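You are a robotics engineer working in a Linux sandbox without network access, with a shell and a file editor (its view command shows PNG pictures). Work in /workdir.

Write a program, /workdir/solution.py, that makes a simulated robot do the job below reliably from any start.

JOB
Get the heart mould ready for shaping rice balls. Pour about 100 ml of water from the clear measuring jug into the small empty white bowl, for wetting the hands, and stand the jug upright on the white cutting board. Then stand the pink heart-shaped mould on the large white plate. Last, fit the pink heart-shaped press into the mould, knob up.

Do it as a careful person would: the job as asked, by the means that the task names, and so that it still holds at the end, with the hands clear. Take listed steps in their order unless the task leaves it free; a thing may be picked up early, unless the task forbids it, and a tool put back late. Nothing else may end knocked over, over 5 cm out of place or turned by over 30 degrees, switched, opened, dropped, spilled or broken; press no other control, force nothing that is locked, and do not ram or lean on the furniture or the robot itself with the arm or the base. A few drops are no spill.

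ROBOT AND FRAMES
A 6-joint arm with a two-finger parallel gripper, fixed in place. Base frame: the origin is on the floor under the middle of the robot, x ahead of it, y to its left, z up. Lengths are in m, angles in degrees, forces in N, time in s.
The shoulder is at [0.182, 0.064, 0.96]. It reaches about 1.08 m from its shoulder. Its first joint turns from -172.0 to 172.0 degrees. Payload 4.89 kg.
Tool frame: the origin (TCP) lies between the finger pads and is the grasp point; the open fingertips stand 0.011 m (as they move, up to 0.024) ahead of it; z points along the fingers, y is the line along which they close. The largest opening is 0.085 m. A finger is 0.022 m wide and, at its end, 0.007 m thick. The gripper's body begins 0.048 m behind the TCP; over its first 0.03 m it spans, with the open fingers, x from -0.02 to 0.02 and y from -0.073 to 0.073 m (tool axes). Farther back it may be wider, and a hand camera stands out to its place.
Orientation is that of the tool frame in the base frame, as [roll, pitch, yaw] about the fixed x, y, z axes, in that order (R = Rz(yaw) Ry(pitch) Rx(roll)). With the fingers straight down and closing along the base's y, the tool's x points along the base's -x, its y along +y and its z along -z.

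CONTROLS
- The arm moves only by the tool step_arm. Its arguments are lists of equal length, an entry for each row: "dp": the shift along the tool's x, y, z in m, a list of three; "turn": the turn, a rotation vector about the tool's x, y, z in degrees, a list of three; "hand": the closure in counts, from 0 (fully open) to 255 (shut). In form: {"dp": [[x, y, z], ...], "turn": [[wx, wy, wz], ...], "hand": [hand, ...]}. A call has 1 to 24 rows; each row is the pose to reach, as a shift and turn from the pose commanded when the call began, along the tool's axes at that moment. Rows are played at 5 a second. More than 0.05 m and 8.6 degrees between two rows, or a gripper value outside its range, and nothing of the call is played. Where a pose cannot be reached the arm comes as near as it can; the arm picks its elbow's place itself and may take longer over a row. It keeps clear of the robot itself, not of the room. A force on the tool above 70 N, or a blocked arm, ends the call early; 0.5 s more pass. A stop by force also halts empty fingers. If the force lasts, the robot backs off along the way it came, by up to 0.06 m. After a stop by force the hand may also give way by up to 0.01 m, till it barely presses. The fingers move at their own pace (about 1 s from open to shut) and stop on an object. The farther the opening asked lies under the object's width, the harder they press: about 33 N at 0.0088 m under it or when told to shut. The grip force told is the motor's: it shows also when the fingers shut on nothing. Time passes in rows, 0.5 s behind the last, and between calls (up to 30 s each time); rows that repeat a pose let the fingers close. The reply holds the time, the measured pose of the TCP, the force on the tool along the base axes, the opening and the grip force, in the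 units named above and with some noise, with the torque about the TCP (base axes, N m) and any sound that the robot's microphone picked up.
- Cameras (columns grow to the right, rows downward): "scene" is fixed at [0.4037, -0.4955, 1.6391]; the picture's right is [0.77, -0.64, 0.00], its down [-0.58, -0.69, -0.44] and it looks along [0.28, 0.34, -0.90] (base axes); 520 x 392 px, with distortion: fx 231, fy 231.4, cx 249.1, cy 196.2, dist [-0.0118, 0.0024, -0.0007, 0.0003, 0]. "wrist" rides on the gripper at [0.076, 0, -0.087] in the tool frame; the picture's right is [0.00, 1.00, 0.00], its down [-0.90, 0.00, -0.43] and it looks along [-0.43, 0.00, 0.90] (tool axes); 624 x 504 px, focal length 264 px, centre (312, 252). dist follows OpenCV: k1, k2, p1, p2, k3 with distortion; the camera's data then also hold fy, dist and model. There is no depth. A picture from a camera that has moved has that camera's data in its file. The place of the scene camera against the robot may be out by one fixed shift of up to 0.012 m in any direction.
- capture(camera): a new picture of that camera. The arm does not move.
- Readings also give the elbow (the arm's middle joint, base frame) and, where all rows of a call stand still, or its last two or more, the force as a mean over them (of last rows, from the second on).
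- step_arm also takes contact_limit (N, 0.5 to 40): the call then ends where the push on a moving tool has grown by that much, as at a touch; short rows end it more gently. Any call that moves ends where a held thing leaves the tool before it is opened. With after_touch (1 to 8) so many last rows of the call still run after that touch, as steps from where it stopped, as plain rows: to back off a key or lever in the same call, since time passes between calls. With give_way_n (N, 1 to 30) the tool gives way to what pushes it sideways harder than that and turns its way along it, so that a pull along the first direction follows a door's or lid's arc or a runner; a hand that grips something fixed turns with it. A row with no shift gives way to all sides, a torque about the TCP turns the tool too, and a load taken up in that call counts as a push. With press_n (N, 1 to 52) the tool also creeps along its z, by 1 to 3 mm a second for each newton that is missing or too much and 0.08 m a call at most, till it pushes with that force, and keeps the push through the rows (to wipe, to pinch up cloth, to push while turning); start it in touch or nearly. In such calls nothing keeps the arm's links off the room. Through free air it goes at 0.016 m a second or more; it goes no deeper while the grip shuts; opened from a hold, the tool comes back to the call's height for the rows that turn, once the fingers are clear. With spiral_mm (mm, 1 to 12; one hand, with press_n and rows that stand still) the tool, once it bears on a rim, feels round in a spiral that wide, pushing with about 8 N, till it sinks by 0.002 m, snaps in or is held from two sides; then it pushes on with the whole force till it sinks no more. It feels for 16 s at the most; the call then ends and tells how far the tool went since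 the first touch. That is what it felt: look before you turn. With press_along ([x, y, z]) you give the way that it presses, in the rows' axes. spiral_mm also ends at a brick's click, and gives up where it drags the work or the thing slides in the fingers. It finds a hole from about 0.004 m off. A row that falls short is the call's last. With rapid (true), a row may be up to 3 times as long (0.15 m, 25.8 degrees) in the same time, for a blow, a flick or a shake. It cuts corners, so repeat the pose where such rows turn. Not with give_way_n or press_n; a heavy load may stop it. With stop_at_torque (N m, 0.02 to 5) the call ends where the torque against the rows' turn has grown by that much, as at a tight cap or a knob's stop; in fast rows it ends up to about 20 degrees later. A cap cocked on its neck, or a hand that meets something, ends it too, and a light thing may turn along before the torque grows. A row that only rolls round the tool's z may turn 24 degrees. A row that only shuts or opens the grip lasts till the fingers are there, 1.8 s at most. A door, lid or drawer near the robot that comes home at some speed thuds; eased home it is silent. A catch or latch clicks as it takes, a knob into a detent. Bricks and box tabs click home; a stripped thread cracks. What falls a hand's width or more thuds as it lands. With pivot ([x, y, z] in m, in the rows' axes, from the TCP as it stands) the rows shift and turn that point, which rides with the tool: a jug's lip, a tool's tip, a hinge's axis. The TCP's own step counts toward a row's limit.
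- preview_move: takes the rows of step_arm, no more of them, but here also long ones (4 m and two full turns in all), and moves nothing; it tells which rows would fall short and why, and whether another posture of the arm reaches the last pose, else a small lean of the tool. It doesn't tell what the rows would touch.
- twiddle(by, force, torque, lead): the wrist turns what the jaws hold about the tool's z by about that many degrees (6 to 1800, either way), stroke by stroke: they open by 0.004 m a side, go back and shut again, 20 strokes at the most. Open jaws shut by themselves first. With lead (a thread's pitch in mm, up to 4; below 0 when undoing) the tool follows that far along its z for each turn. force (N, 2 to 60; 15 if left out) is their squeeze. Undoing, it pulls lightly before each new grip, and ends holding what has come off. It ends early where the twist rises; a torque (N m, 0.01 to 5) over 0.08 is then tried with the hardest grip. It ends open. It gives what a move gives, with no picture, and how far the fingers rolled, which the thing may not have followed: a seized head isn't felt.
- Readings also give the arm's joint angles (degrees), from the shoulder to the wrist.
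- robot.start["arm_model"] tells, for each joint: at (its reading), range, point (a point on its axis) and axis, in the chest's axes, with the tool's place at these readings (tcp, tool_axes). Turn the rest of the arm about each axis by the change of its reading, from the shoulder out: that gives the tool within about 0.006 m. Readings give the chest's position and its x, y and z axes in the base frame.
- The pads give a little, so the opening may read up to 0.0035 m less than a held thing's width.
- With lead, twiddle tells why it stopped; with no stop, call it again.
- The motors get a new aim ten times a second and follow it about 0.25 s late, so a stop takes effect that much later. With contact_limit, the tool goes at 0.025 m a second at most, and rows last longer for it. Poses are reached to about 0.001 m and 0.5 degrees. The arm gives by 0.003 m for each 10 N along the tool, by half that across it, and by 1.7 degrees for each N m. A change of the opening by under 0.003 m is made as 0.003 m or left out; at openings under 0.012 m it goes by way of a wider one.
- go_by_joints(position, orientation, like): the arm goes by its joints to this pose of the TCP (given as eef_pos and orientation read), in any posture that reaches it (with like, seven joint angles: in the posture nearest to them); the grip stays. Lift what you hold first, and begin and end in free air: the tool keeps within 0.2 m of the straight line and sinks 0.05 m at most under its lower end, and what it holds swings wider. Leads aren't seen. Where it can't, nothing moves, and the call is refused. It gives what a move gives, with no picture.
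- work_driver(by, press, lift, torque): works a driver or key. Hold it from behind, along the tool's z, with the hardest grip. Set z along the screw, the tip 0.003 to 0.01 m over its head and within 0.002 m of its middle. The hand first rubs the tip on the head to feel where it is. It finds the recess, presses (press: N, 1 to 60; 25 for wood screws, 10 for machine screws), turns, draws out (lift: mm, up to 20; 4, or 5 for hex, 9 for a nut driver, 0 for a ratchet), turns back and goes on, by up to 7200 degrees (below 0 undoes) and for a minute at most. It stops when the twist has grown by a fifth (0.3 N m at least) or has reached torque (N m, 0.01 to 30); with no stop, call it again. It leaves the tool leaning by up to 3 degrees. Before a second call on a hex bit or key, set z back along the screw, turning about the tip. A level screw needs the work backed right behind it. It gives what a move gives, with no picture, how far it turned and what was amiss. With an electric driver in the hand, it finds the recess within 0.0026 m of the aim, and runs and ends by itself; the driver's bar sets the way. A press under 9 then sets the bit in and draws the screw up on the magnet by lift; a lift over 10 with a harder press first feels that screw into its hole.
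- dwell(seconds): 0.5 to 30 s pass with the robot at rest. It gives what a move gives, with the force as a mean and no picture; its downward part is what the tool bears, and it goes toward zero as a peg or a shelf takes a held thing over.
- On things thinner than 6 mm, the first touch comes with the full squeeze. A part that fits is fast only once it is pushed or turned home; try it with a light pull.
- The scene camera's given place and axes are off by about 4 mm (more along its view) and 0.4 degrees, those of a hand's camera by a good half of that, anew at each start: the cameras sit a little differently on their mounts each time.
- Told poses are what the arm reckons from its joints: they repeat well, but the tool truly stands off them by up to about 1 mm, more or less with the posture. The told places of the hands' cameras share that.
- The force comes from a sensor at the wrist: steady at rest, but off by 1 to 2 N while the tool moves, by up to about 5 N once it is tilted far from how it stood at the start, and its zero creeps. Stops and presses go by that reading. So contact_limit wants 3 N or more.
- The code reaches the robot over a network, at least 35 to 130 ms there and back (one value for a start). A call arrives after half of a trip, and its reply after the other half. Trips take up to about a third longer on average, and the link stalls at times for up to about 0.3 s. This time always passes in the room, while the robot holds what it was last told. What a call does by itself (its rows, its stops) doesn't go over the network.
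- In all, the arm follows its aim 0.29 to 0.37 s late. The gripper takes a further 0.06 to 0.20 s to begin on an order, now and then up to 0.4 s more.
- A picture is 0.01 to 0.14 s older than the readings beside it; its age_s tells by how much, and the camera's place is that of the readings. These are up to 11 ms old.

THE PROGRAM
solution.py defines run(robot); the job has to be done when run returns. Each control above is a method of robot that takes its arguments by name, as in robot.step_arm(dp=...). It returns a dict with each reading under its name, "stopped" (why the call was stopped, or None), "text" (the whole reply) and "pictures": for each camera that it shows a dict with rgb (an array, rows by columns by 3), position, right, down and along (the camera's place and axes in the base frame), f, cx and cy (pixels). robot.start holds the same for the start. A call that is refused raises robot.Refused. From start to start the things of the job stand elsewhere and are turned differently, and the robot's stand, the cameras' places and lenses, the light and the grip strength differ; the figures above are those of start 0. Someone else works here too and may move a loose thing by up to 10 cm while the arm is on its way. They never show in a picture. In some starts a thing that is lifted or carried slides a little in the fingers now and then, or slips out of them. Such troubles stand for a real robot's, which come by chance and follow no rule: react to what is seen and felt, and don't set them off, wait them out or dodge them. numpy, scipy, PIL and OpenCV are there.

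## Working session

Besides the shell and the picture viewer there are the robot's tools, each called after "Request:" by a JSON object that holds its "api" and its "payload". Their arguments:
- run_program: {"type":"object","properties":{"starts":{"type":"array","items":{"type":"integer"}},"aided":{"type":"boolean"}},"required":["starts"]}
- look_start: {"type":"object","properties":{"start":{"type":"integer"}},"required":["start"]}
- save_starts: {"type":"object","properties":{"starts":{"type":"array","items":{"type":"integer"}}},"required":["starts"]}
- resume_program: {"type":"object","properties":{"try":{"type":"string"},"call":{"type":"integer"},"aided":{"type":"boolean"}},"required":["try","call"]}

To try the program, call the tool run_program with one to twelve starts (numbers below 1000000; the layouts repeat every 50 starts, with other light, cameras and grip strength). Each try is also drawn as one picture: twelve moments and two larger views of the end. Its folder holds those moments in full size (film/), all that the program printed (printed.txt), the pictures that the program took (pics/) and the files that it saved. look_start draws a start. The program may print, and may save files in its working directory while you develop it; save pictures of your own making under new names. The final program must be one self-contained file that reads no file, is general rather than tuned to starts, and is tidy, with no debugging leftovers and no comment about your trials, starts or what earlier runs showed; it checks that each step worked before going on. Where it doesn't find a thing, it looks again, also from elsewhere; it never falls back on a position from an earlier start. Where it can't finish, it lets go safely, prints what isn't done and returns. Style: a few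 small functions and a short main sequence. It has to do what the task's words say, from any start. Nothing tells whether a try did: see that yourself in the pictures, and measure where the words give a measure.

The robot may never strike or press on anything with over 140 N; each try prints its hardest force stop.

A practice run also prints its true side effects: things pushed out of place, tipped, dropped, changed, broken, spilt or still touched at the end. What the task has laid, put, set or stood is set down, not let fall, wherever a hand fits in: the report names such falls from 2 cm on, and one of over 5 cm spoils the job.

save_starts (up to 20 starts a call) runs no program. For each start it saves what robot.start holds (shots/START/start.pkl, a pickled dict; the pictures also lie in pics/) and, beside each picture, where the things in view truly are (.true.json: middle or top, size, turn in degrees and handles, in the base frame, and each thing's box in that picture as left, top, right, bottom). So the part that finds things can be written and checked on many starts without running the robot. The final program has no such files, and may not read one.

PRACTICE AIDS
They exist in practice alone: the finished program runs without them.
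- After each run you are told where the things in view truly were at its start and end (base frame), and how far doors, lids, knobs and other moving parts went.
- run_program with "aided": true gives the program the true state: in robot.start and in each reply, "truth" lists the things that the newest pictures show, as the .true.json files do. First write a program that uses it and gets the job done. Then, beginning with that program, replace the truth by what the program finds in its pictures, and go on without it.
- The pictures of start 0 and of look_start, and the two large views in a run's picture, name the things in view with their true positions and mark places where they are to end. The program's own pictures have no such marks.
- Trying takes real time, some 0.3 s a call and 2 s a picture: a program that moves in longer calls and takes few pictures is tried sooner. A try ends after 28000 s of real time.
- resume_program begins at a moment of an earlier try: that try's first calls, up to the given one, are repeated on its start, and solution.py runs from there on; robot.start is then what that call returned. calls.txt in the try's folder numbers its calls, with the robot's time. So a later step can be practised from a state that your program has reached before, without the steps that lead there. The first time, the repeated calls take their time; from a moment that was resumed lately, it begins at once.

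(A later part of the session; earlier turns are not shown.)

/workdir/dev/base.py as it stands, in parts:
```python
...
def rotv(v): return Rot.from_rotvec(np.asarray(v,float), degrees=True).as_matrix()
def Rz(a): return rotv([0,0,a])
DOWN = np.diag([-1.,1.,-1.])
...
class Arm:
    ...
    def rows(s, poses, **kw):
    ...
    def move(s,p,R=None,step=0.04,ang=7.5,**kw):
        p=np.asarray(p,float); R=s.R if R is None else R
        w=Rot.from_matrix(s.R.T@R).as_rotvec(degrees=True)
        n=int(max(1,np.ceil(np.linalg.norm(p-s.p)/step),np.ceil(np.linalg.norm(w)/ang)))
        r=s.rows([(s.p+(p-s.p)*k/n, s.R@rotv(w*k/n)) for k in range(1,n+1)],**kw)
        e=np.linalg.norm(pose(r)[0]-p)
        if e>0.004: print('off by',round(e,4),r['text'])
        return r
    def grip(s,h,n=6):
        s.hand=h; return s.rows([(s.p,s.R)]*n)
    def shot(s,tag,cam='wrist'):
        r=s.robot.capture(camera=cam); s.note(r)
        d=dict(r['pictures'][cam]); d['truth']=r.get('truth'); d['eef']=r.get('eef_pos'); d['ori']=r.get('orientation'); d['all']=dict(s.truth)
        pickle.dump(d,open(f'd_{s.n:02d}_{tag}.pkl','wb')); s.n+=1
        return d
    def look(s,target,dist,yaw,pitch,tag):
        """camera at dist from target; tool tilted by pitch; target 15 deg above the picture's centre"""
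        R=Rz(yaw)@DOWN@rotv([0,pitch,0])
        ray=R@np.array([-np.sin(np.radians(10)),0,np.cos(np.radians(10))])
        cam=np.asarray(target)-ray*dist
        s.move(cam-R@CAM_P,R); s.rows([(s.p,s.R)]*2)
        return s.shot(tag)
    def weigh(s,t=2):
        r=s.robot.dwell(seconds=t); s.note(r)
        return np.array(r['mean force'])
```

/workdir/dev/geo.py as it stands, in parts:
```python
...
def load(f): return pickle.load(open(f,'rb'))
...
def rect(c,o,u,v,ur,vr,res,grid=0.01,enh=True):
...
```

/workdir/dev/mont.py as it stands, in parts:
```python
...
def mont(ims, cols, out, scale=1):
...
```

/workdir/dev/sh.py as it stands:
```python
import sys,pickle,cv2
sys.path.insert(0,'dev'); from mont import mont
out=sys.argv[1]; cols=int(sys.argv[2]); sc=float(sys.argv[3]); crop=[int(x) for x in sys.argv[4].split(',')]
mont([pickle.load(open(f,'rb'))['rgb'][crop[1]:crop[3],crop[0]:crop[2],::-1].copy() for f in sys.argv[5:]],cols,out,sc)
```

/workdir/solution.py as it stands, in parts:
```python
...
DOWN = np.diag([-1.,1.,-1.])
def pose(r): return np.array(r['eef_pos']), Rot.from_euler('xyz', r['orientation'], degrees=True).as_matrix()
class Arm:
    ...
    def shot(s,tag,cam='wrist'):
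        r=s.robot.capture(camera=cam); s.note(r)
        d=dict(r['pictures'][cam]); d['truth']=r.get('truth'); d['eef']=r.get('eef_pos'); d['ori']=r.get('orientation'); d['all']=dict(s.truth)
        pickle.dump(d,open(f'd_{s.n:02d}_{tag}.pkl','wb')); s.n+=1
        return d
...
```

View /workdir/view/a.png

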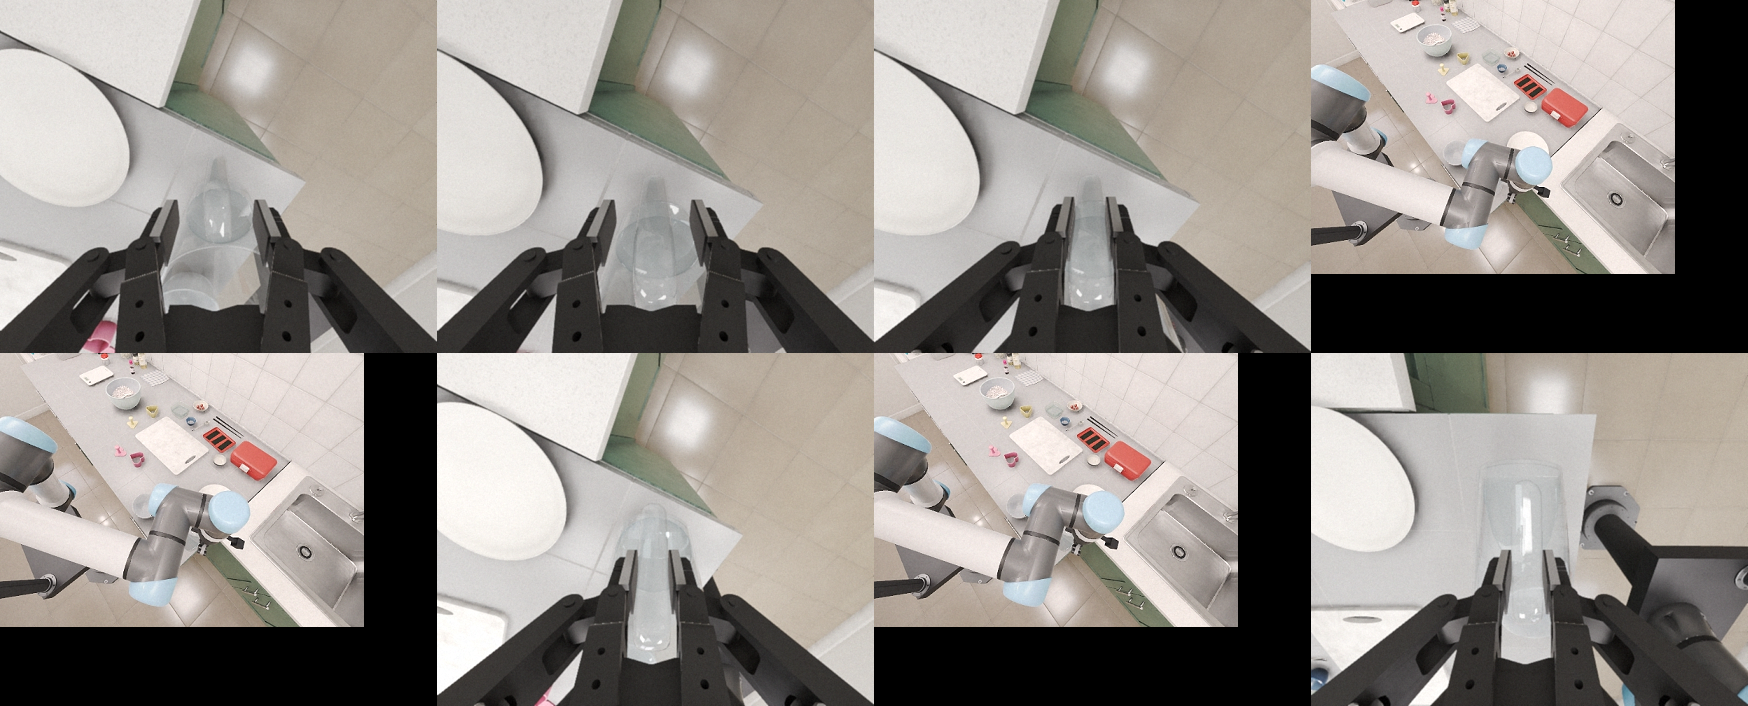

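```bash
cd /workdir; cat > dev/e3.py <<'E'
def jugstate(a,tag):
    a.shot(tag,'wrist'); t=a.truth['measuring jug']; print(tag,t['centre'],t['yaw'],t['tilt'],t['foot_top_z'])
def run(robot):
    a=Arm(robot); T=dict(a.truth)
    j=T['measuring jug']; y=j['yaw']; u=Rz(y)[:,0]; ax=np.array(j['centre'])-0.011*u; ax[2]=0.9
    R=Rz(y+90)@DOWN   # tool y = -u (spout)
    g=ax+0.077*u+[0,0,0.115]
    a.hand=20
    a.move(g+[0,0,0.12],R)
    a.move(g+[0,0,0.06]); f0=a.weigh(); print('f0',f0,a.r['ft_torque'])
    a.move(g,step=0.01,contact_limit=6); a.shot('at')
    a.grip(255,8); print(a.r['finger_gap'],a.r['grasp_force'],a.r['wrist_force'],a.r['ft_torque']); jugstate(a,'shut')
    a.move(g+[0,0,0.02],step=0.004); print('f1',a.weigh(),a.r['ft_torque'],a.r['finger_gap']); jugstate(a,'lift')
    if a.truth['measuring jug']['tilt']>5: return
    a.move(g+[0,0,0.06],step=0.01); print('f1',a.weigh(),a.r['ft_torque']); jugstate(a,'lift')
    for k in range(8):
        a.move(g+[0,0,0.06+(0.01 if k%2 else -0.01)],step=0.005); a.move(g+[0,0,0.06],step=0.005)
        print('rep',a.weigh(1),a.weigh(2),a.weigh(2),a.r['t'])
    b=np.array(T['small rice bowl']['centre']); b[2]=0.961
    lip=R.T@(ax-0.072*u+[0,0,0.145]-g)
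    R0=DOWN
    d=np.array([0,1.,0])
    def P(th):
        Rr=rotv([-th,0,0])@R0; h=np.interp(th,[0,30,50,70],[0.16,0.10,0.045,0.035])
        return b-0.015*d+[0,0,h]-Rr@lip,Rr
    a.move(g+[0,0,0.09],step=0.01)
    a.move(*P(0),step=0.015,ang=4); jugstate(a,'over')
    print('up',a.weigh(4),a.r['t'])
    last=0
    for th in [10,20,30,40,45,48,50,52,54,56,58,60,62,64,66,68,70]:
        a.rows([P(x) for x in np.linspace(last,th,int(np.ceil((th-last)/1))+1)[1:]]); last=th
        f=a.weigh(2); f2=a.weigh(2); print(th,f,f2,a.r['ft_torque'],a.r['t'],[l for l in a.r['text'].split('\n') if 'sound' in l or 'hear' in l])
        if th in(50,60,70): jugstate(a,'tilt'); a.shot('tilt','scene')
    for th in [68,66,64,62,60,50,40,20,0]:
        a.rows([P(x) for x in np.linspace(last,th,int(np.ceil((last-th)/2))+1)[1:]]); last=th
        f=a.weigh(2); f2=a.weigh(2); print(th,f,f2,a.r['ft_torque'],a.r['t'])
    jugstate(a,'end')
    a.move(g+[0,0,0.09],R,step=0.015,ang=4);  a.move(g+[0,0,0.06],step=0.01);print('f2',a.weigh(1),a.weigh(4),a.r['ft_torque'])
    a.move(g+[0,0,0.0],step=0.005); a.grip(20); a.move(g+[0,0,0.06],step=0.01); print('f0',a.weigh(1),a.weigh(4)); jugstate(a,'down')
    a.move(g+[0,0,0.15]); a.look(ax+[0,0,0.072],0.24,y+90,-55,'jugside'); a.move(a.p+[0,0,0.2]); a.look(b,0.17,0,10,'bowl');a.look(b,0.2,0,-15,'bowl')
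E
cat dev/base.py dev/e3.py > solution.py
```

```text
(no output)
```

Request:
{"api": "run_program", "payload": {"starts": [0], "aided": true}}

```text
start 0: the program ran to its end; ended at 318 s after 163 calls; force stops 0; side effects: none; picture: runs/006_start0/film.png
truly, at the start (base frame, m): measuring jug middle [0.499, -0.417, 0.972], turned -61.0 degrees; small rice bowl middle [0.465, -0.213, 0.93], turned -102.0 degrees; board top [0.815, 0.03, 0.911], turned -89.0 degrees; heart rice mould middle [0.591, 0.057, 0.918], turned -153.0 degrees; serving plate top [0.737, -0.406, 0.906], turned 159.0 degrees; heart rice press middle [0.545, 0.167, 0.928], turned -91.0 degrees; heart mould top [0.591, 0.056, 0.9], turned -153.0 degrees
truly, at the end (base frame, m): measuring jug middle [0.502, -0.422, 0.972], turned -61.0 degrees; small rice bowl middle [0.465, -0.213, 0.93], turned -102.0 degrees; board top [0.815, 0.03, 0.911], turned -89.0 degrees; heart rice mould middle [0.591, 0.057, 0.918], turned -153.0 degrees; serving plate top [0.737, -0.406, 0.906], turned 159.0 degrees; heart rice press middle [0.545, 0.167, 0.928], turned -91.0 degrees; heart mould top [0.591, 0.056, 0.9], turned -153.0 degrees; right unit drawer middle [0.627, -0.25, 0.78], slid to 0.0 (shut 0.0, open 0.475); serving plate middle [0.737, -0.406, 0.91], turned 159.0 degrees
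truly, parts that move: right unit drawer slides from 0 (shut) to 475 (open) mm: 0 at the start, 0 to 0 on the way, 0 at the end
3.89] 68.5
rep [ 0.02  0.03 -3.52] [ 0.02  0.02 -3.49] [-0.03  0.01 -3.51] 77.8
rep [-0.08 -0.01 -4.34] [-0.12 -0.04 -4.34] [-0.14 -0.03 -4.34] 87.2
rep [-0.25 -0.06 -3.42] [-0.25 -0.09 -3.46] [-0.25 -0.06 -3.47] 96.5
over [0.464, -0.316, 1.046] -90.0 2 [0.971, 1.121]
up [-0.04  0.04 -3.72] 105.0
10 [-0.41 -0.25 -4.07] [-0.4  -0.28 -4.07] [-0.19, -0.07, 0.01] 112.9 []
20 [-1.18 -1.06 -4.42] [-1.24 -1.01 -4.44] [-0.05, -0.15, 0.04] 120.8 []
30 [-1.22 -1.67 -4.29] [-1.23 -1.65 -4.29] [0.04, -0.17, 0.1] 128.6 []
40 [-1.82 -2.26 -4.64] [-1.8  -2.21 -4.61] [0.12, -0.18, 0.17] 136.5 []
45 [-1.77 -2.46 -4.55] [-1.77 -2.45 -4.52] [0.18, -0.15, 0.2] 143.4 []
48 [-1.63 -2.75 -4.93] [-1.62 -2.71 -4.93] [0.14, -0.14, 0.16] 149.9 []
50 [-1.7  -2.67 -4.69] [-1.69 -2.7  -4.65] [0.18, -0.12, 0.19] 156.1 []
tilt [0.465, -0.342, 1.025] -90.0 51 [0.911, 1.138]
52 [-1.96 -2.56 -5.37] [-1.92 -2.54 -5.34] [0.09, -0.14, 0.23] 162.6 []
54 [-1.67 -2.83 -5.29] [-1.68 -2.83 -5.28] [0.09, -0.13, 0.17] 168.9 []
56 [-1.66 -3.31 -5.55] [-1.67 -3.35 -5.57] [0.14, -0.08, 0.16] 175.2 []
58 [-2.   -3.22 -5.1 ] [-2.02 -3.2  -5.11] [0.12, -0.13, 0.25] 181.5 []
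60 [-2.14 -3.39 -5.71] [-2.15 -3.34 -5.71] [0.08, -0.11, 0.27] 187.7 []
tilt [0.465, -0.337, 1.04] -91.0 62 [0.928, 1.151]
62 [-1.97 -3.3  -5.58] [-1.95 -3.28 -5.53] [0.1, -0.08, 0.2] 194.2 []
64 [-1.83 -3.42 -5.02] [-1.79 -3.43 -4.94] [0.1, -0.06, 0.21] 200.5 []
66 [-1.85 -3.77 -5.31] [-1.87 -3.71 -5.25] [0.01, -0.05, 0.23] 206.8 []
68 [-2.09 -3.84 -4.9 ] [-2.08 -3.86 -4.82] [0.02, -0.06, 0.26] 213.2 []
70 [-2.14 -3.35 -5.07] [-2.15 -3.37 -4.99] [-0.06, -0.05, 0.24] 219.4 []
tilt [0.465, -0.329, 1.053] -91.0 72 [0.947, 1.158]
68 [-1.73 -3.16 -4.65] [-1.7  -3.15 -4.62] [0.01, -0.03, 0.2] 225.7
66 [-1.77 -3.15 -4.26] [-1.79 -3.14 -4.27] [0.07, -0.04, 0.2] 231.8
64 [-2.08 -3.12 -4.25] [-2.07 -3.09 -4.21] [0.05, -0.04, 0.23] 237.9
62 [-1.97 -2.93 -4.23] [-1.96 -2.96 -4.22] [0.06, -0.07, 0.24] 244.0
60 [-1.99 -2.56 -4.1 ] [-1.98 -2.59 -4.11] [0.03, -0.09, 0.22] 250.0
50 [-1.92 -2.29 -3.46] [-1.91 -2.29 -3.48] [0.13, -0.13, 0.19] 256.9
40 [-1.68 -1.91 -3.27] [-1.64 -1.9  -3.25] [0.12, -0.17, 0.14] 263.8
20 [-1.05 -0.21 -2.58] [-1.08 -0.15 -2.64] [-0.12, -0.11, 0.04] 271.7
0 [-0.32  0.15 -2.5 ] [-0.25  0.17 -2.51] [-0.21, -0.04, 0.01] 279.6
end [0.465, -0.316, 1.046] -90.0 2 [0.97, 1.121]
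f2 [-0.39  0.49 -2.44] [-0.43  0.5  -2.42] [-0.21, -0.19, 0.02]
f0 [-0.39  0.28 -0.39] [-0.35  0.26 -0.41]
down [0.502, -0.422, 0.972] -61.0 0 [0.9, 1.045]
```

```bash
cd /workdir; head -16 runs/006_start0/printed.txt; ls runs/006_start0/*.pkl | xargs -n1 basename | tr '\n' ' '; cd runs/006_start0; python3 - <<'E'
import sys,glob; sys.path.insert(0,'../../dev')
from geo import *; from mont import mont
fs=sorted(glob.glob('d_*.pkl'))
mont([load(fs[i])['rgb'][:440,40:584,::-1] for i in [1,4,7,13,14,15]],3,'../../view/a.png')
E
```

```text
f0 [-0.38  0.15  0.27] [-0.02, -0.08, 0.02]
0.05 32.1 [-0.5, 1.3, 0.5] [-0.07, -0.03, 0.02]
shut [0.5, -0.419, 0.974] -61.0 2 [0.898, 1.049]
f1 [-0.4   0.31 -4.02] [-0.28, -0.18, 0.0] 0.0488
lift [0.502, -0.422, 0.99] -61.0 1 [0.915, 1.064]
f1 [ 0.01  0.33 -4.44] [-0.3, -0.15, 0.01]
lift [0.502, -0.422, 1.03] -61.0 1 [0.955, 1.104]
rep [-0.22  0.24 -4.26] [-0.21  0.22 -4.24] [-0.18  0.22 -4.27] 31.0
rep [-0.31  0.27 -3.74] [-0.29  0.26 -3.69] [-0.34  0.23 -3.65] 40.4
rep [-0.18  0.27 -3.97] [-0.16  0.27 -3.96] [-0.18  0.24 -3.98] 49.8
rep [-0.32  0.52 -3.73] [-0.29  0.53 -3.68] [-0.31  0.5  -3.65] 59.1
rep [-0.04 -0.06 -3.85] [-0.06 -0.05 -3.9 ] [-0.09 -0.1  -3.89] 68.5
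rep [ 0.02  0.03 -3.52] [ 0.02  0.02 -3.49] [-0.03  0.01 -3.51] 77.8
rep [-0.08 -0.01 -4.34] [-0.12 -0.04 -4.34] [-0.14 -0.03 -4.34] 87.2
rep [-0.25 -0.06 -3.42] [-0.25 -0.09 -3.46] [-0.25 -0.06 -3.47] 96.5
over [0.464, -0.316, 1.046] -90.0 2 [0.971, 1.121]
d_00_at.pkl d_01_shut.pkl d_02_lift.pkl d_03_lift.pkl d_04_over.pkl d_05_tilt.pkl d_06_tilt.pkl d_07_tilt.pkl d_08_tilt.pkl d_09_tilt.pkl d_10_tilt.pkl d_11_end.pkl d_12_down.pkl d_13_jugside.pkl d_14_bowl.pkl d_15_bowl.pkl 
```

View /workdir/view/a.png

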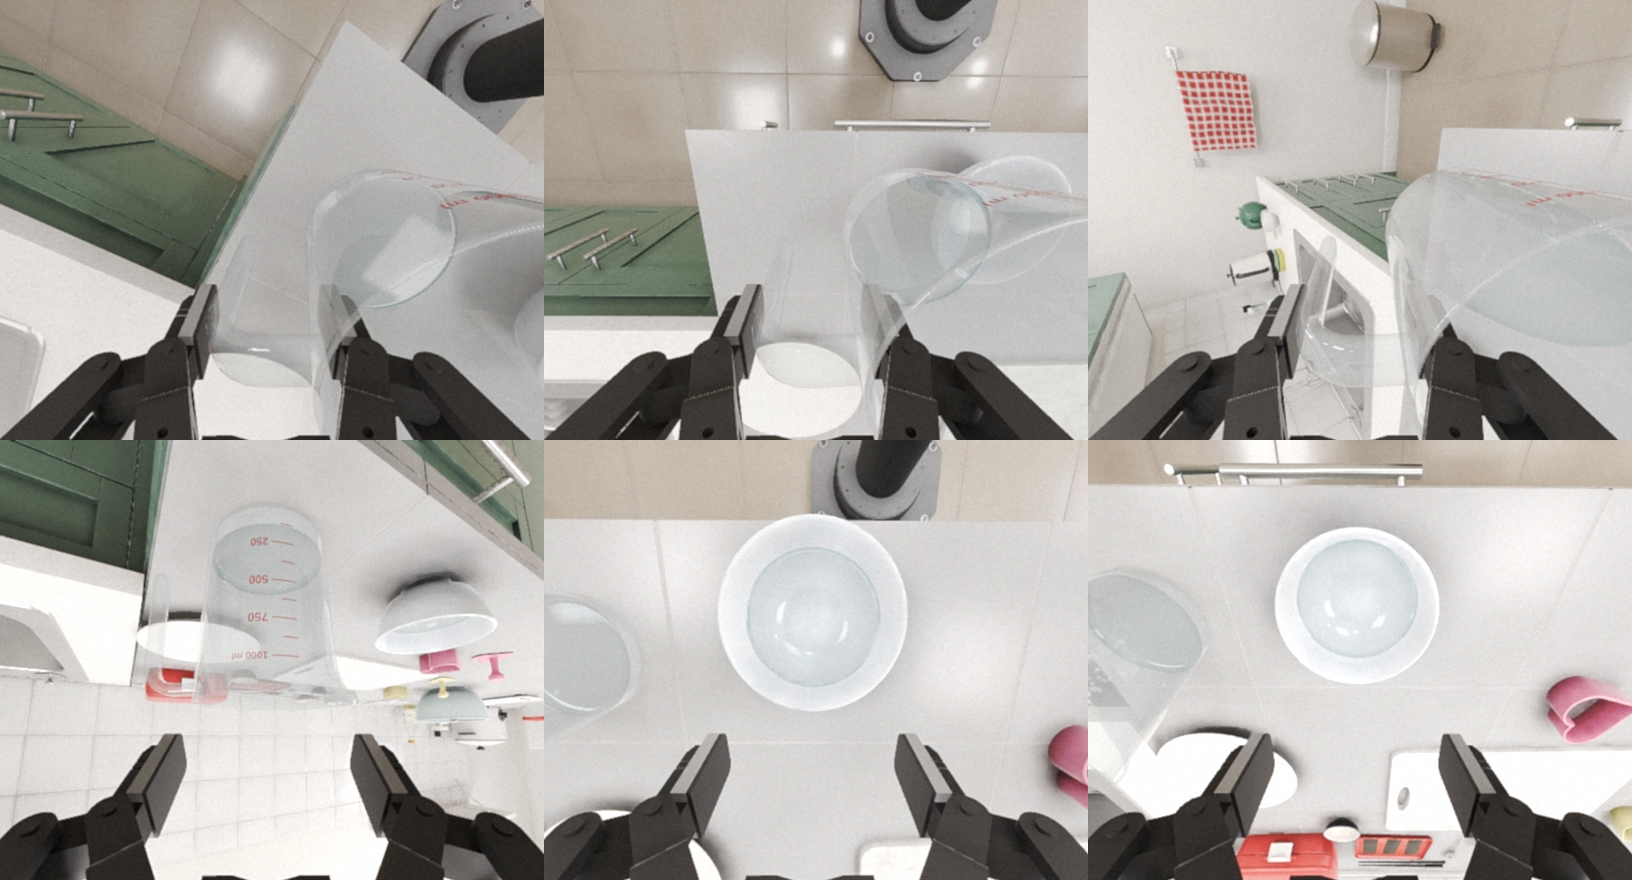

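```bash
cd /workdir; cat > dev/kin.py <<'E'
import numpy as np, pickle
from scipy.spatial.transform import Rotation as Rot
M=pickle.load(open('/workdir/shots/0/start.pkl','rb'))['arm_model']
I=[0,1,3,4,5,6]
AT=np.array(M['at'])[I]; RG=np.array(M['range'])[I]; PT=np.array(M['point'])[I]+[0,0,.96]; AX=np.array(M['axis'])[I]; AX/=np.linalg.norm(AX,axis=1)[:,None]
def rotv(v): return Rot.from_rotvec(np.asarray(v,float), degrees=True).as_matrix()
def Rz(a): return rotv([0,0,a])
DOWN=np.diag([-1.,1,-1])
def fk(q):
    R=np.eye(3); t=np.zeros(3); ps=[]; ax=[]
    for a,p,d in zip(AX,PT,q-AT):
        ps.append(R@p+t); ax.append(R@a); Q=rotv(a*d); t=t+R@(p-Q@p); R=R@Q
    return R@(np.array(M['tcp'])+[0,0,.96])+t, R@np.array(M['tool_axes']).T, np.array(ps), np.array(ax)
def ik(q,p,R):
    q=q.copy()
    for i in range(30):
        pp,RR,ps,ax=fk(q); e=np.r_[p-pp,Rot.from_matrix(R@RR.T).as_rotvec()]
        if np.linalg.norm(e)<2e-4: return q,True
        J=np.c_[np.cross(ax,pp-ps),ax].T
        d=J.T@np.linalg.solve(J@J.T+1e-5*np.eye(6),e); d*=min(1,0.3/np.abs(d).max()); q+=np.degrees(d)
    return q,False
def go(q,p,R,n=10):
    p0,R0,_,_=fk(q); w=Rot.from_matrix(R0.T@R).as_rotvec(degrees=True)
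    for k in range(1,n+1): q,ok=ik(q,p0+(p-p0)*k/n,R0@rotv(w*k/n))
    return q,ok
E
python3 - <<'E'
import sys; sys.path.insert(0,'dev')
from kin import *
from geo import *; from mont import mont
lip=np.array([0,0.149,-0.03])
np.set_printoptions(linewidth=200,suppress=True,precision=0)
for b in [(0.36,-0.03),(0.465,-0.213),(0.43,0.154),(0.62,0.0)]:
  for yaw in [-90,-60,-30,0,30,60,90]:
    q=AT.copy(); out=[]; mx=0; minz=9
    for th in range(0,86,5):
        R=Rz(yaw)@rotv([-th,0,0])@DOWN; h=np.interp(th,[0,30,50,70],[0.18,0.12,0.06,0.035])
        q2,ok=go(q,np.array([*b,0.961+h])-R@lip,R,10 if th==0 else 1)
        if th: mx=max(mx,np.abs(q2-q).max()/5)
        q=q2; ps=fk(q)[2]; minz=min(minz,ps[3:,2].min())
    print(b,yaw,q,ok,'lim',round(np.minimum(q-RG[:,0],RG[:,1]-q).min()),'rate',round(mx,1),'minz',round(minz,2))
R='runs/004_start0/'; z=np.array([0,0,1.]); ims=[]
for f,o,y,h,side in [('d_06_mould',(0.591,0.057),-153,0.936,0),('d_08_press',(0.545,0.167),-91,0.905,0),('d_09_pressside',(0.545,0.167),-90,0.9,1)]:
    y=np.radians(y); u=np.array([np.cos(y),np.sin(y),0]); v=np.array([-u[1],u[0],0])
    ims.append(rect(load(R+f+'.pkl'),np.array([*o,h]),u,z if side else v,(-.05,.05),(-.02,.08) if side else (-.05,.05),0.0002,enh=False))
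mont(ims,3,'view/a.png')
E
```

```text
(0.36, -0.03) -90 [-19.  13.  94.  22. 109.  88.] True lim 61 rate 2.2 minz 1.15
(0.36, -0.03) -60 [ -8.  10.  98.  24. 128.  86.] True lim 42 rate 1.4 minz 1.15
(0.36, -0.03) -30 [  1.   2. 107.  28. 149.  82.] True lim 21 rate 2.0 minz 1.15
(0.36, -0.03) 0 [  6. -16. 125.  57. 172.  52.] True lim -2 rate 7.0 minz 1.15
(0.36, -0.03) 30 [  2.  -6. 150. 224. 152. -81.] True lim 14 rate 2.9 minz 1.06
(0.36, -0.03) 60 [-39. -41. 165. 209.  81. -91.] True lim -1 rate 1.7 minz 1.06
(0.36, -0.03) 90 [-103.  -59.  136.  -21.   14. -277.] False lim -102 rate 17.4 minz 1.14
(0.465, -0.213) -90 [-32.  32.  66.  14. 121.  87.] True lim 49 rate 1.2 minz 1.15
(0.465, -0.213) -60 [-24.  24.  78.  21. 144.  83.] True lim 26 rate 1.8 minz 1.15
(0.465, -0.213) -30 [-20.  10.  99.  46. 169.  64.] True lim 1 rate 5.3 minz 1.15
(0.465, -0.213) 0 [-21.  15. 126. 217. 158. -77.] True lim 12 rate 2.7 minz 1.07
(0.465, -0.213) 30 [-33.   6. 139. 229. 116. -88.] True lim 25 rate 1.9 minz 1.06
(0.465, -0.213) 60 [-57.  -2. 147. 229.  63. -93.] True lim 17 rate 2.0 minz 1.06
(0.465, -0.213) 90 [ -73.    1.  143.  218.   18. -106.] True lim 21 rate 3.2 minz 1.07
(0.43, 0.154) -90 [ 2. 25. 77. 17. 88. 90.] True lim 75 rate 0.9 minz 1.15
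(0.43, 0.154) -60 [ 12.  26.  75.  17. 108.  88.] True lim 62 rate 1.0 minz 1.15
(0.43, 0.154) -30 [ 21.  22.  81.  20. 129.  86.] True lim 41 rate 1.2 minz 1.15
(0.43, 0.154) 0 [ 28.  14.  93.  27. 151.  81.] True lim 19 rate 2.1 minz 1.15
(0.43, 0.154) 30 [ 32.  -5. 123.  99. 175.  20.] True lim -5 rate 5.1 minz 1.15
(0.43, 0.154) 60 [ 27.   6. 138. 225. 147. -82.] True lim 23 rate 2.4 minz 1.06
(0.43, 0.154) 90 [  6.  -7. 151. 229.  96. -89.] True lim 13 rate 2.0 minz 1.06
(0.62, 0.0) -90 [-10.  56.  25.  -4. 100.  89.] True lim 23 rate 1.8 minz 1.15
(0.62, 0.0) -60 [ -3.  50.  36.   2. 123.  87.] True lim 34 rate 1.6 minz 1.15
(0.62, 0.0) -30 [  3.  38.  57.  14. 146.  82.] True lim 24 rate 2.0 minz 1.15
(0.62, 0.0) 0 [  6.  20.  88.  55. 172.  52.] True lim -2 rate 6.0 minz 1.15
(0.62, 0.0) 30 [  5.  25. 111. 214. 154. -80.] True lim 16 rate 2.4 minz 1.06
(0.62, 0.0) 60 [ -5.  17. 124. 225. 115. -88.] True lim 40 rate 1.8 minz 1.06
(0.62, 0.0) 90 [-22.  12. 131. 227.  68. -92.] True lim 33 rate 1.8 minz 1.06
```

View /workdir/view/a.png

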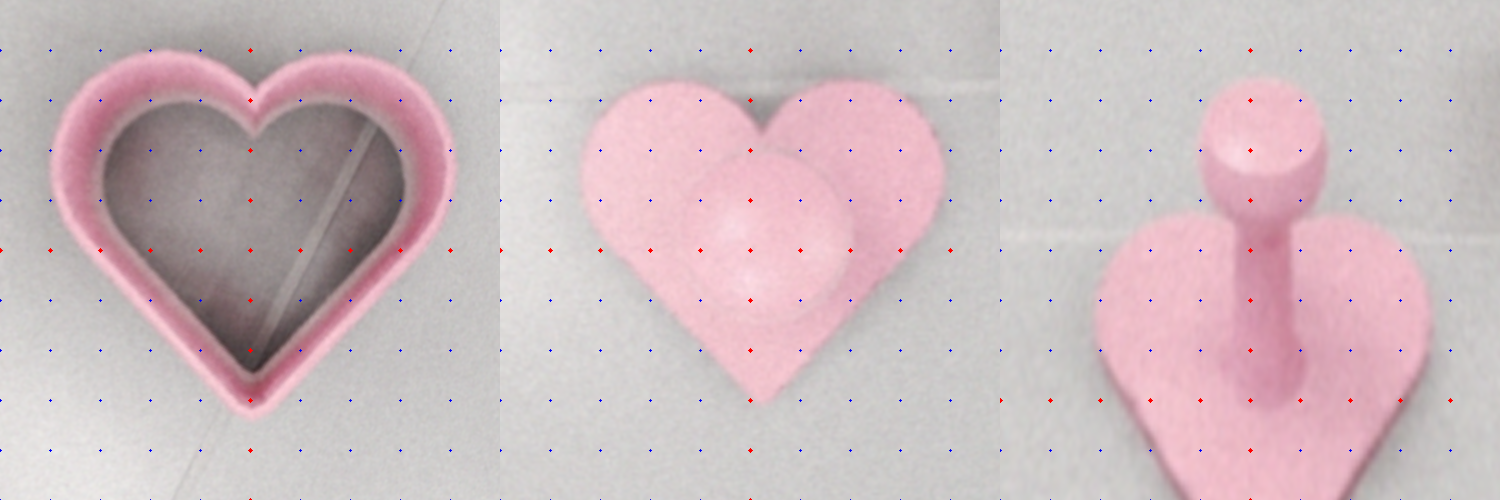

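```bash
cd /workdir; cat > dev/a1.py <<'E'
import pickle
import numpy as np, cv2
from scipy.spatial.transform import Rotation as Rot
CAM_P = np.array([0.076, 0, -0.087]); Z=np.array([0,0,1.])
def rotv(v): return Rot.from_rotvec(np.asarray(v,float), degrees=True).as_matrix()
def Rz(a): return rotv([0,0,a])
def down(y): return Rz(y)@np.diag([-1.,1.,-1.])
def wrap(a): return (a+180)%360-180
def az(p): return np.degrees(np.arctan2(p[1],p[0]-0.06))
def j1(p): return az(p)-np.degrees(np.arcsin(0.1333/np.hypot(p[0]-0.06,p[1])))
def fit_yaw(y,p): return j1(p)+np.clip(wrap(y-j1(p)),-173,173)
class Arm:
    def __init__(s, robot):
        s.robot=robot; s.hand=0; s.n=0; s.truth={}; s.yaw=0; s.note(robot.start)
    def note(s,r):
        if 'eef_pos' in r:
            s.r=r; s.p=np.array(r['eef_pos']); s.R=Rot.from_euler('xyz', r['orientation'], degrees=True).as_matrix()
            for l in r['text'].split('\n'):
                if 'reach' in l or 'sound' in l or 'hear' in l: print('  !',r['t'],l)
            if r['stopped']: print('  stopped',r['t'],r['stopped'])
        for t in r.get('truth',[]) or []:
            o=s.truth.get(t['name']); k='centre' if 'centre' in t else 'top'
            if o and k in o and t['name'] not in s.free and np.linalg.norm(np.subtract(o[k],t[k]))>0.006: print('  MOVED',s.r['t'],t['name'],o[k],t[k],o.get('yaw'),t.get('yaw'),'tcp',s.p)
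            s.truth[t['name']]=t
    free=()
    def rows(s, poses, **kw):
        dp=[(s.R.T@(p-s.p)).tolist() for p,R in poses]
        tn=[Rot.from_matrix(s.R.T@R).as_rotvec(degrees=True).tolist() for p,R in poses]
        r=s.robot.step_arm(dp=dp,turn=tn,hand=[int(s.hand)]*len(poses),**kw); s.note(r); return r
    def follow(s,f,n,**kw):
        parts=int(np.ceil(n/15)); m=int(np.ceil(1.5*n/parts))+1; m=min(m,23)
        for i in range(parts):
            t=np.arange(1,m+1)/m; t=np.r_[t*t*(3-2*t),1]
            r=s.rows([f((i+x)/parts) for x in t],**kw)
            if r['stopped']: break
        return r
    def move(s,p,yaw=None,lean=0,step=0.032,ang=5.4,**kw):
        p=np.asarray(p,float); p0=s.p; y0=s.yaw; yaw=y0 if yaw is None else yaw
        w0=Rot.from_matrix(down(y0).T@s.R).as_rotvec(degrees=True); w1=np.array([0,lean,0])
        n=max(1,np.linalg.norm(p-p0)/step,np.hypot(yaw-y0,np.linalg.norm(w1-w0))/ang)
        s.yaw=yaw
        return s.follow(lambda t:(p0+(p-p0)*t,down(y0+(yaw-y0)*t)@rotv(w0+(w1-w0)*t)),n,**kw)
    def grip(s,h,n=7):
        s.hand=h; return s.rows([(s.p,s.R)]*n)
    def shot(s,tag,cam='wrist'):
        r=s.robot.capture(camera=cam); s.note(r)
        d=dict(r['pictures'][cam]); d['truth']=r.get('truth'); d['tcp']=s.p; d['R']=s.R; d['all']=dict(s.truth); d['gap']=s.r['finger_gap']
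        pickle.dump(d,open(f'd_{s.n:02d}_{tag}.pkl','wb')); s.n+=1
        return d
    def above(s,xy,z,yaw,tag,**kw):
        s.move(np.r_[xy[:2],z]-down(yaw)@CAM_P,yaw,**kw); return s.shot(tag)
def c(a,n):
    t=a.truth[n]; return np.array(t.get('centre',t.get('top')))
def jug(a):
    j=a.truth['measuring jug']; u=Rz(j['yaw'])[:,0]; ax=np.array(j['centre'])-0.0125*u; ax[2]=0.9
    return ax,u,j['yaw']
def inhand(a,n):
    t=a.truth[n]; print('  inhand',a.r['t'],n,(a.R.T@(c(a,n)-a.p)).round(4),'yaw',round(wrap(t['yaw']-a.yaw),1),'tilt',t['tilt'],'gap',a.r['finger_gap'],a.r['grasp_force'])
def run(robot):
    a=Arm(robot); rng=np.random.default_rng(int(abs(a.p[0])*1e4)); nz=lambda s:np.r_[rng.normal(0,s,2),0]
    J,B,M,P='measuring jug','small rice bowl','heart rice mould','heart rice press'
    for y in [0.35,0.03,-0.29]:
        a.move([0.44,y,1.34],0,-10); a.shot('survey')
    a.shot('scene','scene')
    ax,u,y=jug(a); a.above(ax+nz(0.015),1.28,0,'jug1')
    ax,u,y=jug(a); g=ax+0.077*u+0.115*Z; yaw=fit_yaw(y+90,g)
    a.above(ax+0.015*u+nz(0.003),1.225,yaw,'jug2')
    ax,u,y=jug(a); g=ax+0.077*u+0.115*Z; yaw=fit_yaw(y+90,g)
    a.hand=15; a.move(g+0.07*Z,yaw); a.shot('jug3'); a.free=(J,)
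    a.move(g,contact_limit=8); a.grip(255); a.move(g+0.03*Z,step=0.005); a.shot('held'); inhand(a,J)
    a.move(g+0.10*Z,step=0.012)
    slow=dict(step=0.02,ang=4)
    def bowl_look(tag):
        b=c(a,B); yaw=az(b)-50
        a.above(b+down(yaw)@[0.0,0.03,0]+nz(0.004),1.20,yaw,tag,**slow); inhand(a,J)
    bowl_look('bowl0')
    for tmax in [60,64,68]:
        b=c(a,B); b[2]=0.961; yaw=az(b)-50; d=down(yaw)[:,1]
        def pose(th):
            R=down(yaw)@rotv([th,0,0]); h=np.interp(th,[0,30,50,70],[0.185,0.125,0.055,0.035])
            return b-0.015*d+h*Z-R@[0,0.149,-0.03],R
        a.move(pose(0)[0],yaw,**slow)
        if tmax==60: a.shot('over')
        a.follow(lambda t:pose(45*t),15); a.follow(lambda t:pose(45+(tmax-45)*t),(tmax-45)/0.7)
        a.note(robot.dwell(seconds=4))
        a.shot('tilt'); inhand(a,J)
        a.follow(lambda t:pose(tmax+(40-tmax)*t),8); a.follow(lambda t:pose(40*(1-t)),12)
        bowl_look('bowl%d'%tmax)
    t=c(a,'board'); yaw=0
    a.move([t[0]-0.2,t[1]-0.05,1.16],yaw,**slow); a.shot('board')
    t=c(a,'board'); g=t-down(yaw)@[0,0.077,0]+0.115*Z
    a.move(g+0.07*Z,**slow); a.shot('board2'); inhand(a,J); a.move(g+0.012*Z,step=0.012)
    r=a.move(g-0.01*Z,contact_limit=4,step=0.002); print('  jug down',(a.p-g).round(4),r['wrist_force'])
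    a.grip(15); a.move(a.p+0.07*Z,step=0.012); a.shot('jugset'); print('  jug',a.truth[J]['centre'],a.truth[J]['tilt'])
    jg=c(a,J); a.hand=0
    a.move([jg[0]-0.22,jg[1],1.14])
    m=c(a,M); a.above(m+nz(0.01),1.20,0,'mould1')
    m=c(a,M); my=a.truth[M]['yaw']
    def room(yaw):
        pts=[m+down(yaw)@[0,s*0.06,0] for s in(-1,1)]
        return min(0.05,min(np.linalg.norm((p-c(a,n))[:2])-r for p in pts for n,r in[(B,0.06),(P,0.04)]))-abs(wrap(yaw))*1e-4
    side=43
    yaw=max([wrap(my+s*side+k+90) for s in(-1,1) for k in(0,180)],key=room); yaw=fit_yaw(yaw,m)
    rel=wrap(yaw-my); sgn=1 if abs(wrap(2*(rel-90-side)))<30 else -1
    n=Rz(my+sgn*side)[:,0]; print('  rel',rel,sgn)
    g=np.r_[m[:2],0.934]+Rz(my)@[0,0.006,0]
    a.move(g+0.07*Z,yaw); a.shot('mould2'); a.free=(J,M)
    a.move(g,contact_limit=8); a.grip(255); a.shot('mouldheld'); inhand(a,M)
    a.move(g+0.07*Z,step=0.012); a.shot('mouldheld'); inhand(a,M)
    pl=c(a,'serving plate'); pl[2]=0.906; yaw=az(pl)
    way=np.array([jg[0]-0.21,jg[1]-0.15,a.p[2]])
    a.move([min(a.p[0],way[0]),a.p[1],a.p[2]],yaw,**slow); a.move(way,**slow)
    a.move(np.r_[pl[:2]-0.12*Rz(yaw)[:2,0],1.08],**slow); a.shot('plate'); inhand(a,M)
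    pl=c(a,'serving plate'); g=np.r_[pl[:2],0.94]
    a.move(g+0.03*Z,**slow); r=a.move(g-0.01*Z,contact_limit=4,step=0.002); print('  mould down',(a.p-g).round(4),r['wrist_force'])
    a.grip(0); a.move(a.p+0.07*Z,step=0.012); a.shot('mouldset'); print('  mould',a.truth[M]); a.free=(J,)
    a.move(np.r_[way[:2],1.10],0)
    p=c(a,P); a.above(p+nz(0.01),1.20,0,'press1')
    p=c(a,P); m=c(a,M); Y=az(m)-70
    yaw=fit_yaw(Y-a.truth[M]['yaw']+a.truth[P]['yaw'],p)
    g=np.r_[p[:2],0.963]+Rz(a.truth[P]['yaw'])@[0,0.0,0]
    a.hand=0; a.move(g+0.05*Z,yaw); a.shot('press2'); a.free=(J,P)
    a.hand=90; a.move(g,contact_limit=8); a.grip(255); a.shot('pressheld'); inhand(a,P)
    a.move(g+0.085*Z,step=0.012); a.shot('pressheld'); inhand(a,P)
    a.move([min(a.p[0],way[0]),a.p[1],a.p[2]],0,**slow); a.move(np.r_[way[:2],a.p[2]],**slow)
    a.above(m+down(Y)@[0.008,0,0],1.015+0.087+0.02,Y,'pair',**slow)
    a.above(m+down(Y)@[0.008,0,0],1.015+0.087,Y,'pair',**slow); inhand(a,P)
    tm,tp=a.truth[M],a.truth[P]; dy=wrap(tm['yaw']-tp['yaw'])
    g=c(a,M)-Rz(tm['yaw'])@[0,0.0003,0]+Rz(dy)@(a.p-c(a,P)); g[2]=a.p[2]-(tp['foot_top_z'][0]-tm['foot_top_z'][0])
    a.move(g+0.046*Z,a.yaw+dy,**slow); a.shot('entry')
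    r=a.move(g-0.006*Z,contact_limit=4,step=0.002); print('  press down',(a.p-g).round(4),r['wrist_force'])
    a.grip(110); a.move(a.p+0.05*Z,step=0.012); a.hand=0
    a.above(m,1.12,Y,'final'); print('  end',a.truth[M],a.truth[P])
E
cp dev/a1.py solution.py
```

```text
(no output)
```

Request:
{"api": "run_program", "payload": {"starts": [1], "aided": true}}

```text
start 1: the program ran to its end; ended at 301 s after 110 calls; force stops 0; side effects: heart mould tipped; picture: runs/007_start1/film.png
truly, at the start (base frame, m): measuring jug middle [0.563, -0.303, 0.972], turned -145.0 degrees; small rice bowl middle [0.583, -0.082, 0.93], turned -160.0 degrees; board top [0.815, 0.03, 0.911], turned -89.0 degrees; heart rice mould middle [0.575, 0.073, 0.918], turned -77.0 degrees; serving plate top [0.795, -0.335, 0.906], turned -90.0 degrees; heart rice press middle [0.558, 0.368, 0.928], turned 71.0 degrees; heart mould top [0.576, 0.073, 0.9], turned -77.0 degrees
truly, at the end (base frame, m): measuring jug middle [0.814, 0.013, 0.983], turned -90.0 degrees; small rice bowl middle [0.583, -0.082, 0.93], turned -160.0 degrees; board top [0.815, 0.03, 0.911], turned -89.0 degrees; heart rice mould middle [0.478, 0.131, 0.937], turned -29.0 degrees; serving plate top [0.795, -0.335, 0.906], turned -90.0 degrees; heart rice press middle [0.544, 0.082, 0.928], turned -72.0 degrees; heart mould top [0.469, 0.115, 0.936], turned -29.0 degrees; white board middle [0.815, 0.03, 0.905], turned -89.0 degrees; triangle rice press middle [0.737, 0.31, 0.928], turned -90.0 degrees; right unit drawer middle [0.627, -0.25, 0.78], slid to 0.0 (shut 0.0, open 0.475); serving plate middle [0.795, -0.335, 0.91], turned -90.0 degrees; triangle rice mould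 middle [0.897, 0.31, 0.918], turned -90.0 degrees
truly, parts that move: right unit drawer slides from 0 (shut) to 475 (open) mm: 0 at the start, 0 to 0 on the way, 0 at the end; lunch box catch turns from 0 (shut) to 100 (open) degrees: 0 at the start, 0 to 0 on the way, 0 at the end; lunch box lid turns from 0 (shut) to 105 (open) degrees: -0 at the start, -0 to -0 on the way, -0 at the end
48, -0.185, 0.905] None None tcp [ 0.7947 -0.3344  0.9501]
  MOVED 214.9 nori strip [1.048, -0.185, 0.905] [1.05, -0.135, 0.905] None None tcp [ 0.7947 -0.3344  0.9501]
  MOVED 219.3 nori strip [1.05, -0.135, 0.905] [1.048, -0.185, 0.905] None None tcp [ 0.7952 -0.3355  0.9303]
  MOVED 219.3 nori strip [1.048, -0.185, 0.905] [1.05, -0.135, 0.905] None None tcp [ 0.7952 -0.3355  0.9303]
  mould down [ 0.0002 -0.0005 -0.0097] [1.0, -0.1, 0.8]
  MOVED 222.7 nori strip [1.05, -0.135, 0.905] [1.048, -0.185, 0.905] None None tcp [ 0.7951 -0.3356  0.9299]
  MOVED 222.7 nori strip [1.048, -0.185, 0.905] [1.05, -0.135, 0.905] None None tcp [ 0.7951 -0.3356  0.9299]
  MOVED 225.7 nori strip [1.05, -0.135, 0.905] [1.048, -0.185, 0.905] None None tcp [ 0.7954 -0.3352  0.9996]
  MOVED 225.7 nori strip [1.048, -0.185, 0.905] [1.05, -0.135, 0.905] None None tcp [ 0.7954 -0.3352  0.9996]
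  MOVED 225.7 nori strip [1.05, -0.135, 0.905] [1.048, -0.185, 0.905] None None tcp [ 0.7954 -0.3352  0.9996]
  MOVED 225.7 nori strip [1.048, -0.185, 0.905] [1.05, -0.135, 0.905] None None tcp [ 0.7954 -0.3352  0.9996]
  mould {'name': 'heart rice mould', 'centre': [0.544, 0.082, 0.937], 'size': [0.082, 0.075, 0.036], 'yaw': -72.0, 'tilt': 90, 'foot_top_z': [0.9, 0.975]}
  inhand 250.1 heart rice press [-0.     -0.0006  0.0357] yaw -11.6 tilt 0 gap 0.0265 29.8
  inhand 253.5 heart rice press [ 0.0006 -0.001   0.0355] yaw -11.6 tilt 0 gap 0.0265 30.2
  inhand 281.6 heart rice press [ 0.0005 -0.0005  0.0359] yaw -11.6 tilt 0 gap 0.0265 29.7
  MOVED 284.1 heart rice mould [0.544, 0.082, 0.937] [0.504, 0.117, 0.937] -72.0 -29.0 tcp [0.5446 0.0822 1.0098]
  MOVED 284.1 heart mould [0.526, 0.076, 0.936] [0.496, 0.101, 0.936] -72.0 -29.0 tcp [0.5446 0.0822 1.0098]
  MOVED 289.3 heart rice mould [0.504, 0.117, 0.937] [0.478, 0.131, 0.937] -29.0 -29.0 tcp [0.5442 0.082  0.984 ]
  MOVED 289.3 heart mould [0.496, 0.101, 0.936] [0.469, 0.115, 0.936] -29.0 -29.0 tcp [0.5442 0.082  0.984 ]
  stopped 293.3 stopped in row 17: the force on the tool changed by as much as was asked; the commanded pose now lies on the row's line, as far along as the tool got
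  press down [ 0.0001  0.0003 -0.0001] [0.4, -0.1, 1.1]
  end {'name': 'heart rice mould', 'centre': [0.478, 0.131, 0.937], 'size': [0.082, 0.075, 0.036], 'yaw': -29.0, 'tilt': 90, 'foot_top_z': [0.9, 0.975]} {'name': 'heart rice press', 'centre': [0.544, 0.082, 0.928], 'size': [0.074, 0.066, 0.056], 'yaw': -72.0, 'tilt': 0, 'foot_top_z': [0.9, 0.956]}
```

```bash
cd /workdir; grep -v -E 'nori' runs/007_start1/printed.txt | cut -c1-200 | head -24;  ls runs/007_start1/*.pkl | xargs -n1 basename | tr '\n' ' '; python3 dev/sh.py view/a.png 4 0.75 0,0,624,504 runs/007_start1/d_{00,02,04,05,06,08,12,14,19,20,21,22}*.pkl
```

```text
  inhand 32.2 measuring jug [-0.      0.0604  0.0449] yaw -90.0 tilt 1 gap 0.0488 27.3
  inhand 40.2 measuring jug [-0.0004  0.0603  0.0448] yaw -90.1 tilt 1 gap 0.0488 26.8
  inhand 64.3 measuring jug [0.0003 0.0609 0.0438] yaw -91.1 tilt 61 gap 0.0488 27.0
  inhand 77.1 measuring jug [-0.0002  0.0604  0.0448] yaw -90.1 tilt 1 gap 0.0488 27.9
  inhand 102.5 measuring jug [0.0001 0.0614 0.0442] yaw -90.1 tilt 65 gap 0.0488 27.2
  inhand 115.3 measuring jug [0.     0.0609 0.0453] yaw -90.1 tilt 1 gap 0.0488 27.4
  inhand 143.7 measuring jug [-0.0002  0.0607  0.0445] yaw -91.1 tilt 70 gap 0.0488 27.0
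  inhand 156.5 measuring jug [0.0003 0.0609 0.0445] yaw -90.1 tilt 2 gap 0.0488 26.7
  inhand 166.6 measuring jug [0.0002 0.0609 0.0454] yaw -90.0 tilt 2 gap 0.0488 26.5
  stopped 172.2 stopped in row 11: the force on the tool changed by as much as was asked; the commanded pose now lies on the row's line, as far along as the tool got
  jug down [-0.0004  0.0001  0.0033] [0.5, 0.6, -0.8]
  jug [0.814, 0.013, 0.983] 0
  rel 47.0 -1
  stopped 190.3 stopped in row 5: the force on the tool changed by as much as was asked; the commanded pose now lies on the row's line, as far along as the tool got
  MOVED 190.3 heart mould [0.576, 0.073, 0.9] [0.527, 0.057, 0.9] -77.0 -77.0 tcp [0.5808 0.0741 0.9465]
  MOVED 193.6 heart mould [0.527, 0.057, 0.9] [0.526, 0.076, 0.936] -77.0 -72.0 tcp [0.5811 0.0741 0.946 ]
  inhand 193.6 heart rice mould [ 0.036  -0.0118  0.0091] yaw -42.0 tilt 90 gap 0.0 24.1
  inhand 196.5 heart rice mould [ 0.0351 -0.0112  0.067 ] yaw -42.0 tilt 90 gap 0.0 24.2
  inhand 206.7 heart rice mould [0.2825 0.2739 0.144 ] yaw -47.5 tilt 90 gap 0.0 24.1
  mould down [ 0.0002 -0.0005 -0.0097] [1.0, -0.1, 0.8]
  mould {'name': 'heart rice mould', 'centre': [0.544, 0.082, 0.937], 'size': [0.082, 0.075, 0.036], 'yaw': -72.0, 'tilt': 90, 'foot_top_z': [0.9, 0.975]}
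  inhand 250.1 heart rice press [-0.     -0.0006  0.0357] yaw -11.6 tilt 0 gap 0.0265 29.8
  inhand 253.5 heart rice press [ 0.0006 -0.001   0.0355] yaw -11.6 tilt 0 gap 0.0265 30.2
  inhand 281.6 heart rice press [ 0.0005 -0.0005  0.0359] yaw -11.6 tilt 0 gap 0.0265 29.7
d_00_survey.pkl d_01_survey.pkl d_02_survey.pkl d_03_scene.pkl d_04_jug1.pkl d_05_jug2.pkl d_06_jug3.pkl d_07_held.pkl d_08_bowl0.pkl d_09_over.pkl d_10_tilt.pkl d_11_bowl60.pkl d_12_tilt.pkl d_13_bowl64.pkl d_14_tilt.pkl d_15_bowl68.pkl d_16_board.pkl d_17_board2.pkl d_18_jugset.pkl d_19_mould1.pkl d_20_mould2.pkl d_21_mouldheld.pkl d_22_mouldheld.pkl d_23_plate.pkl d_24_mouldset.pkl d_25_press1.pkl d_26_press2.pkl d_27_pressheld.pkl d_28_pressheld.pkl d_29_pair.pkl d_30_pair.pkl d_31_entry.pkl d_32_final.pkl 
```

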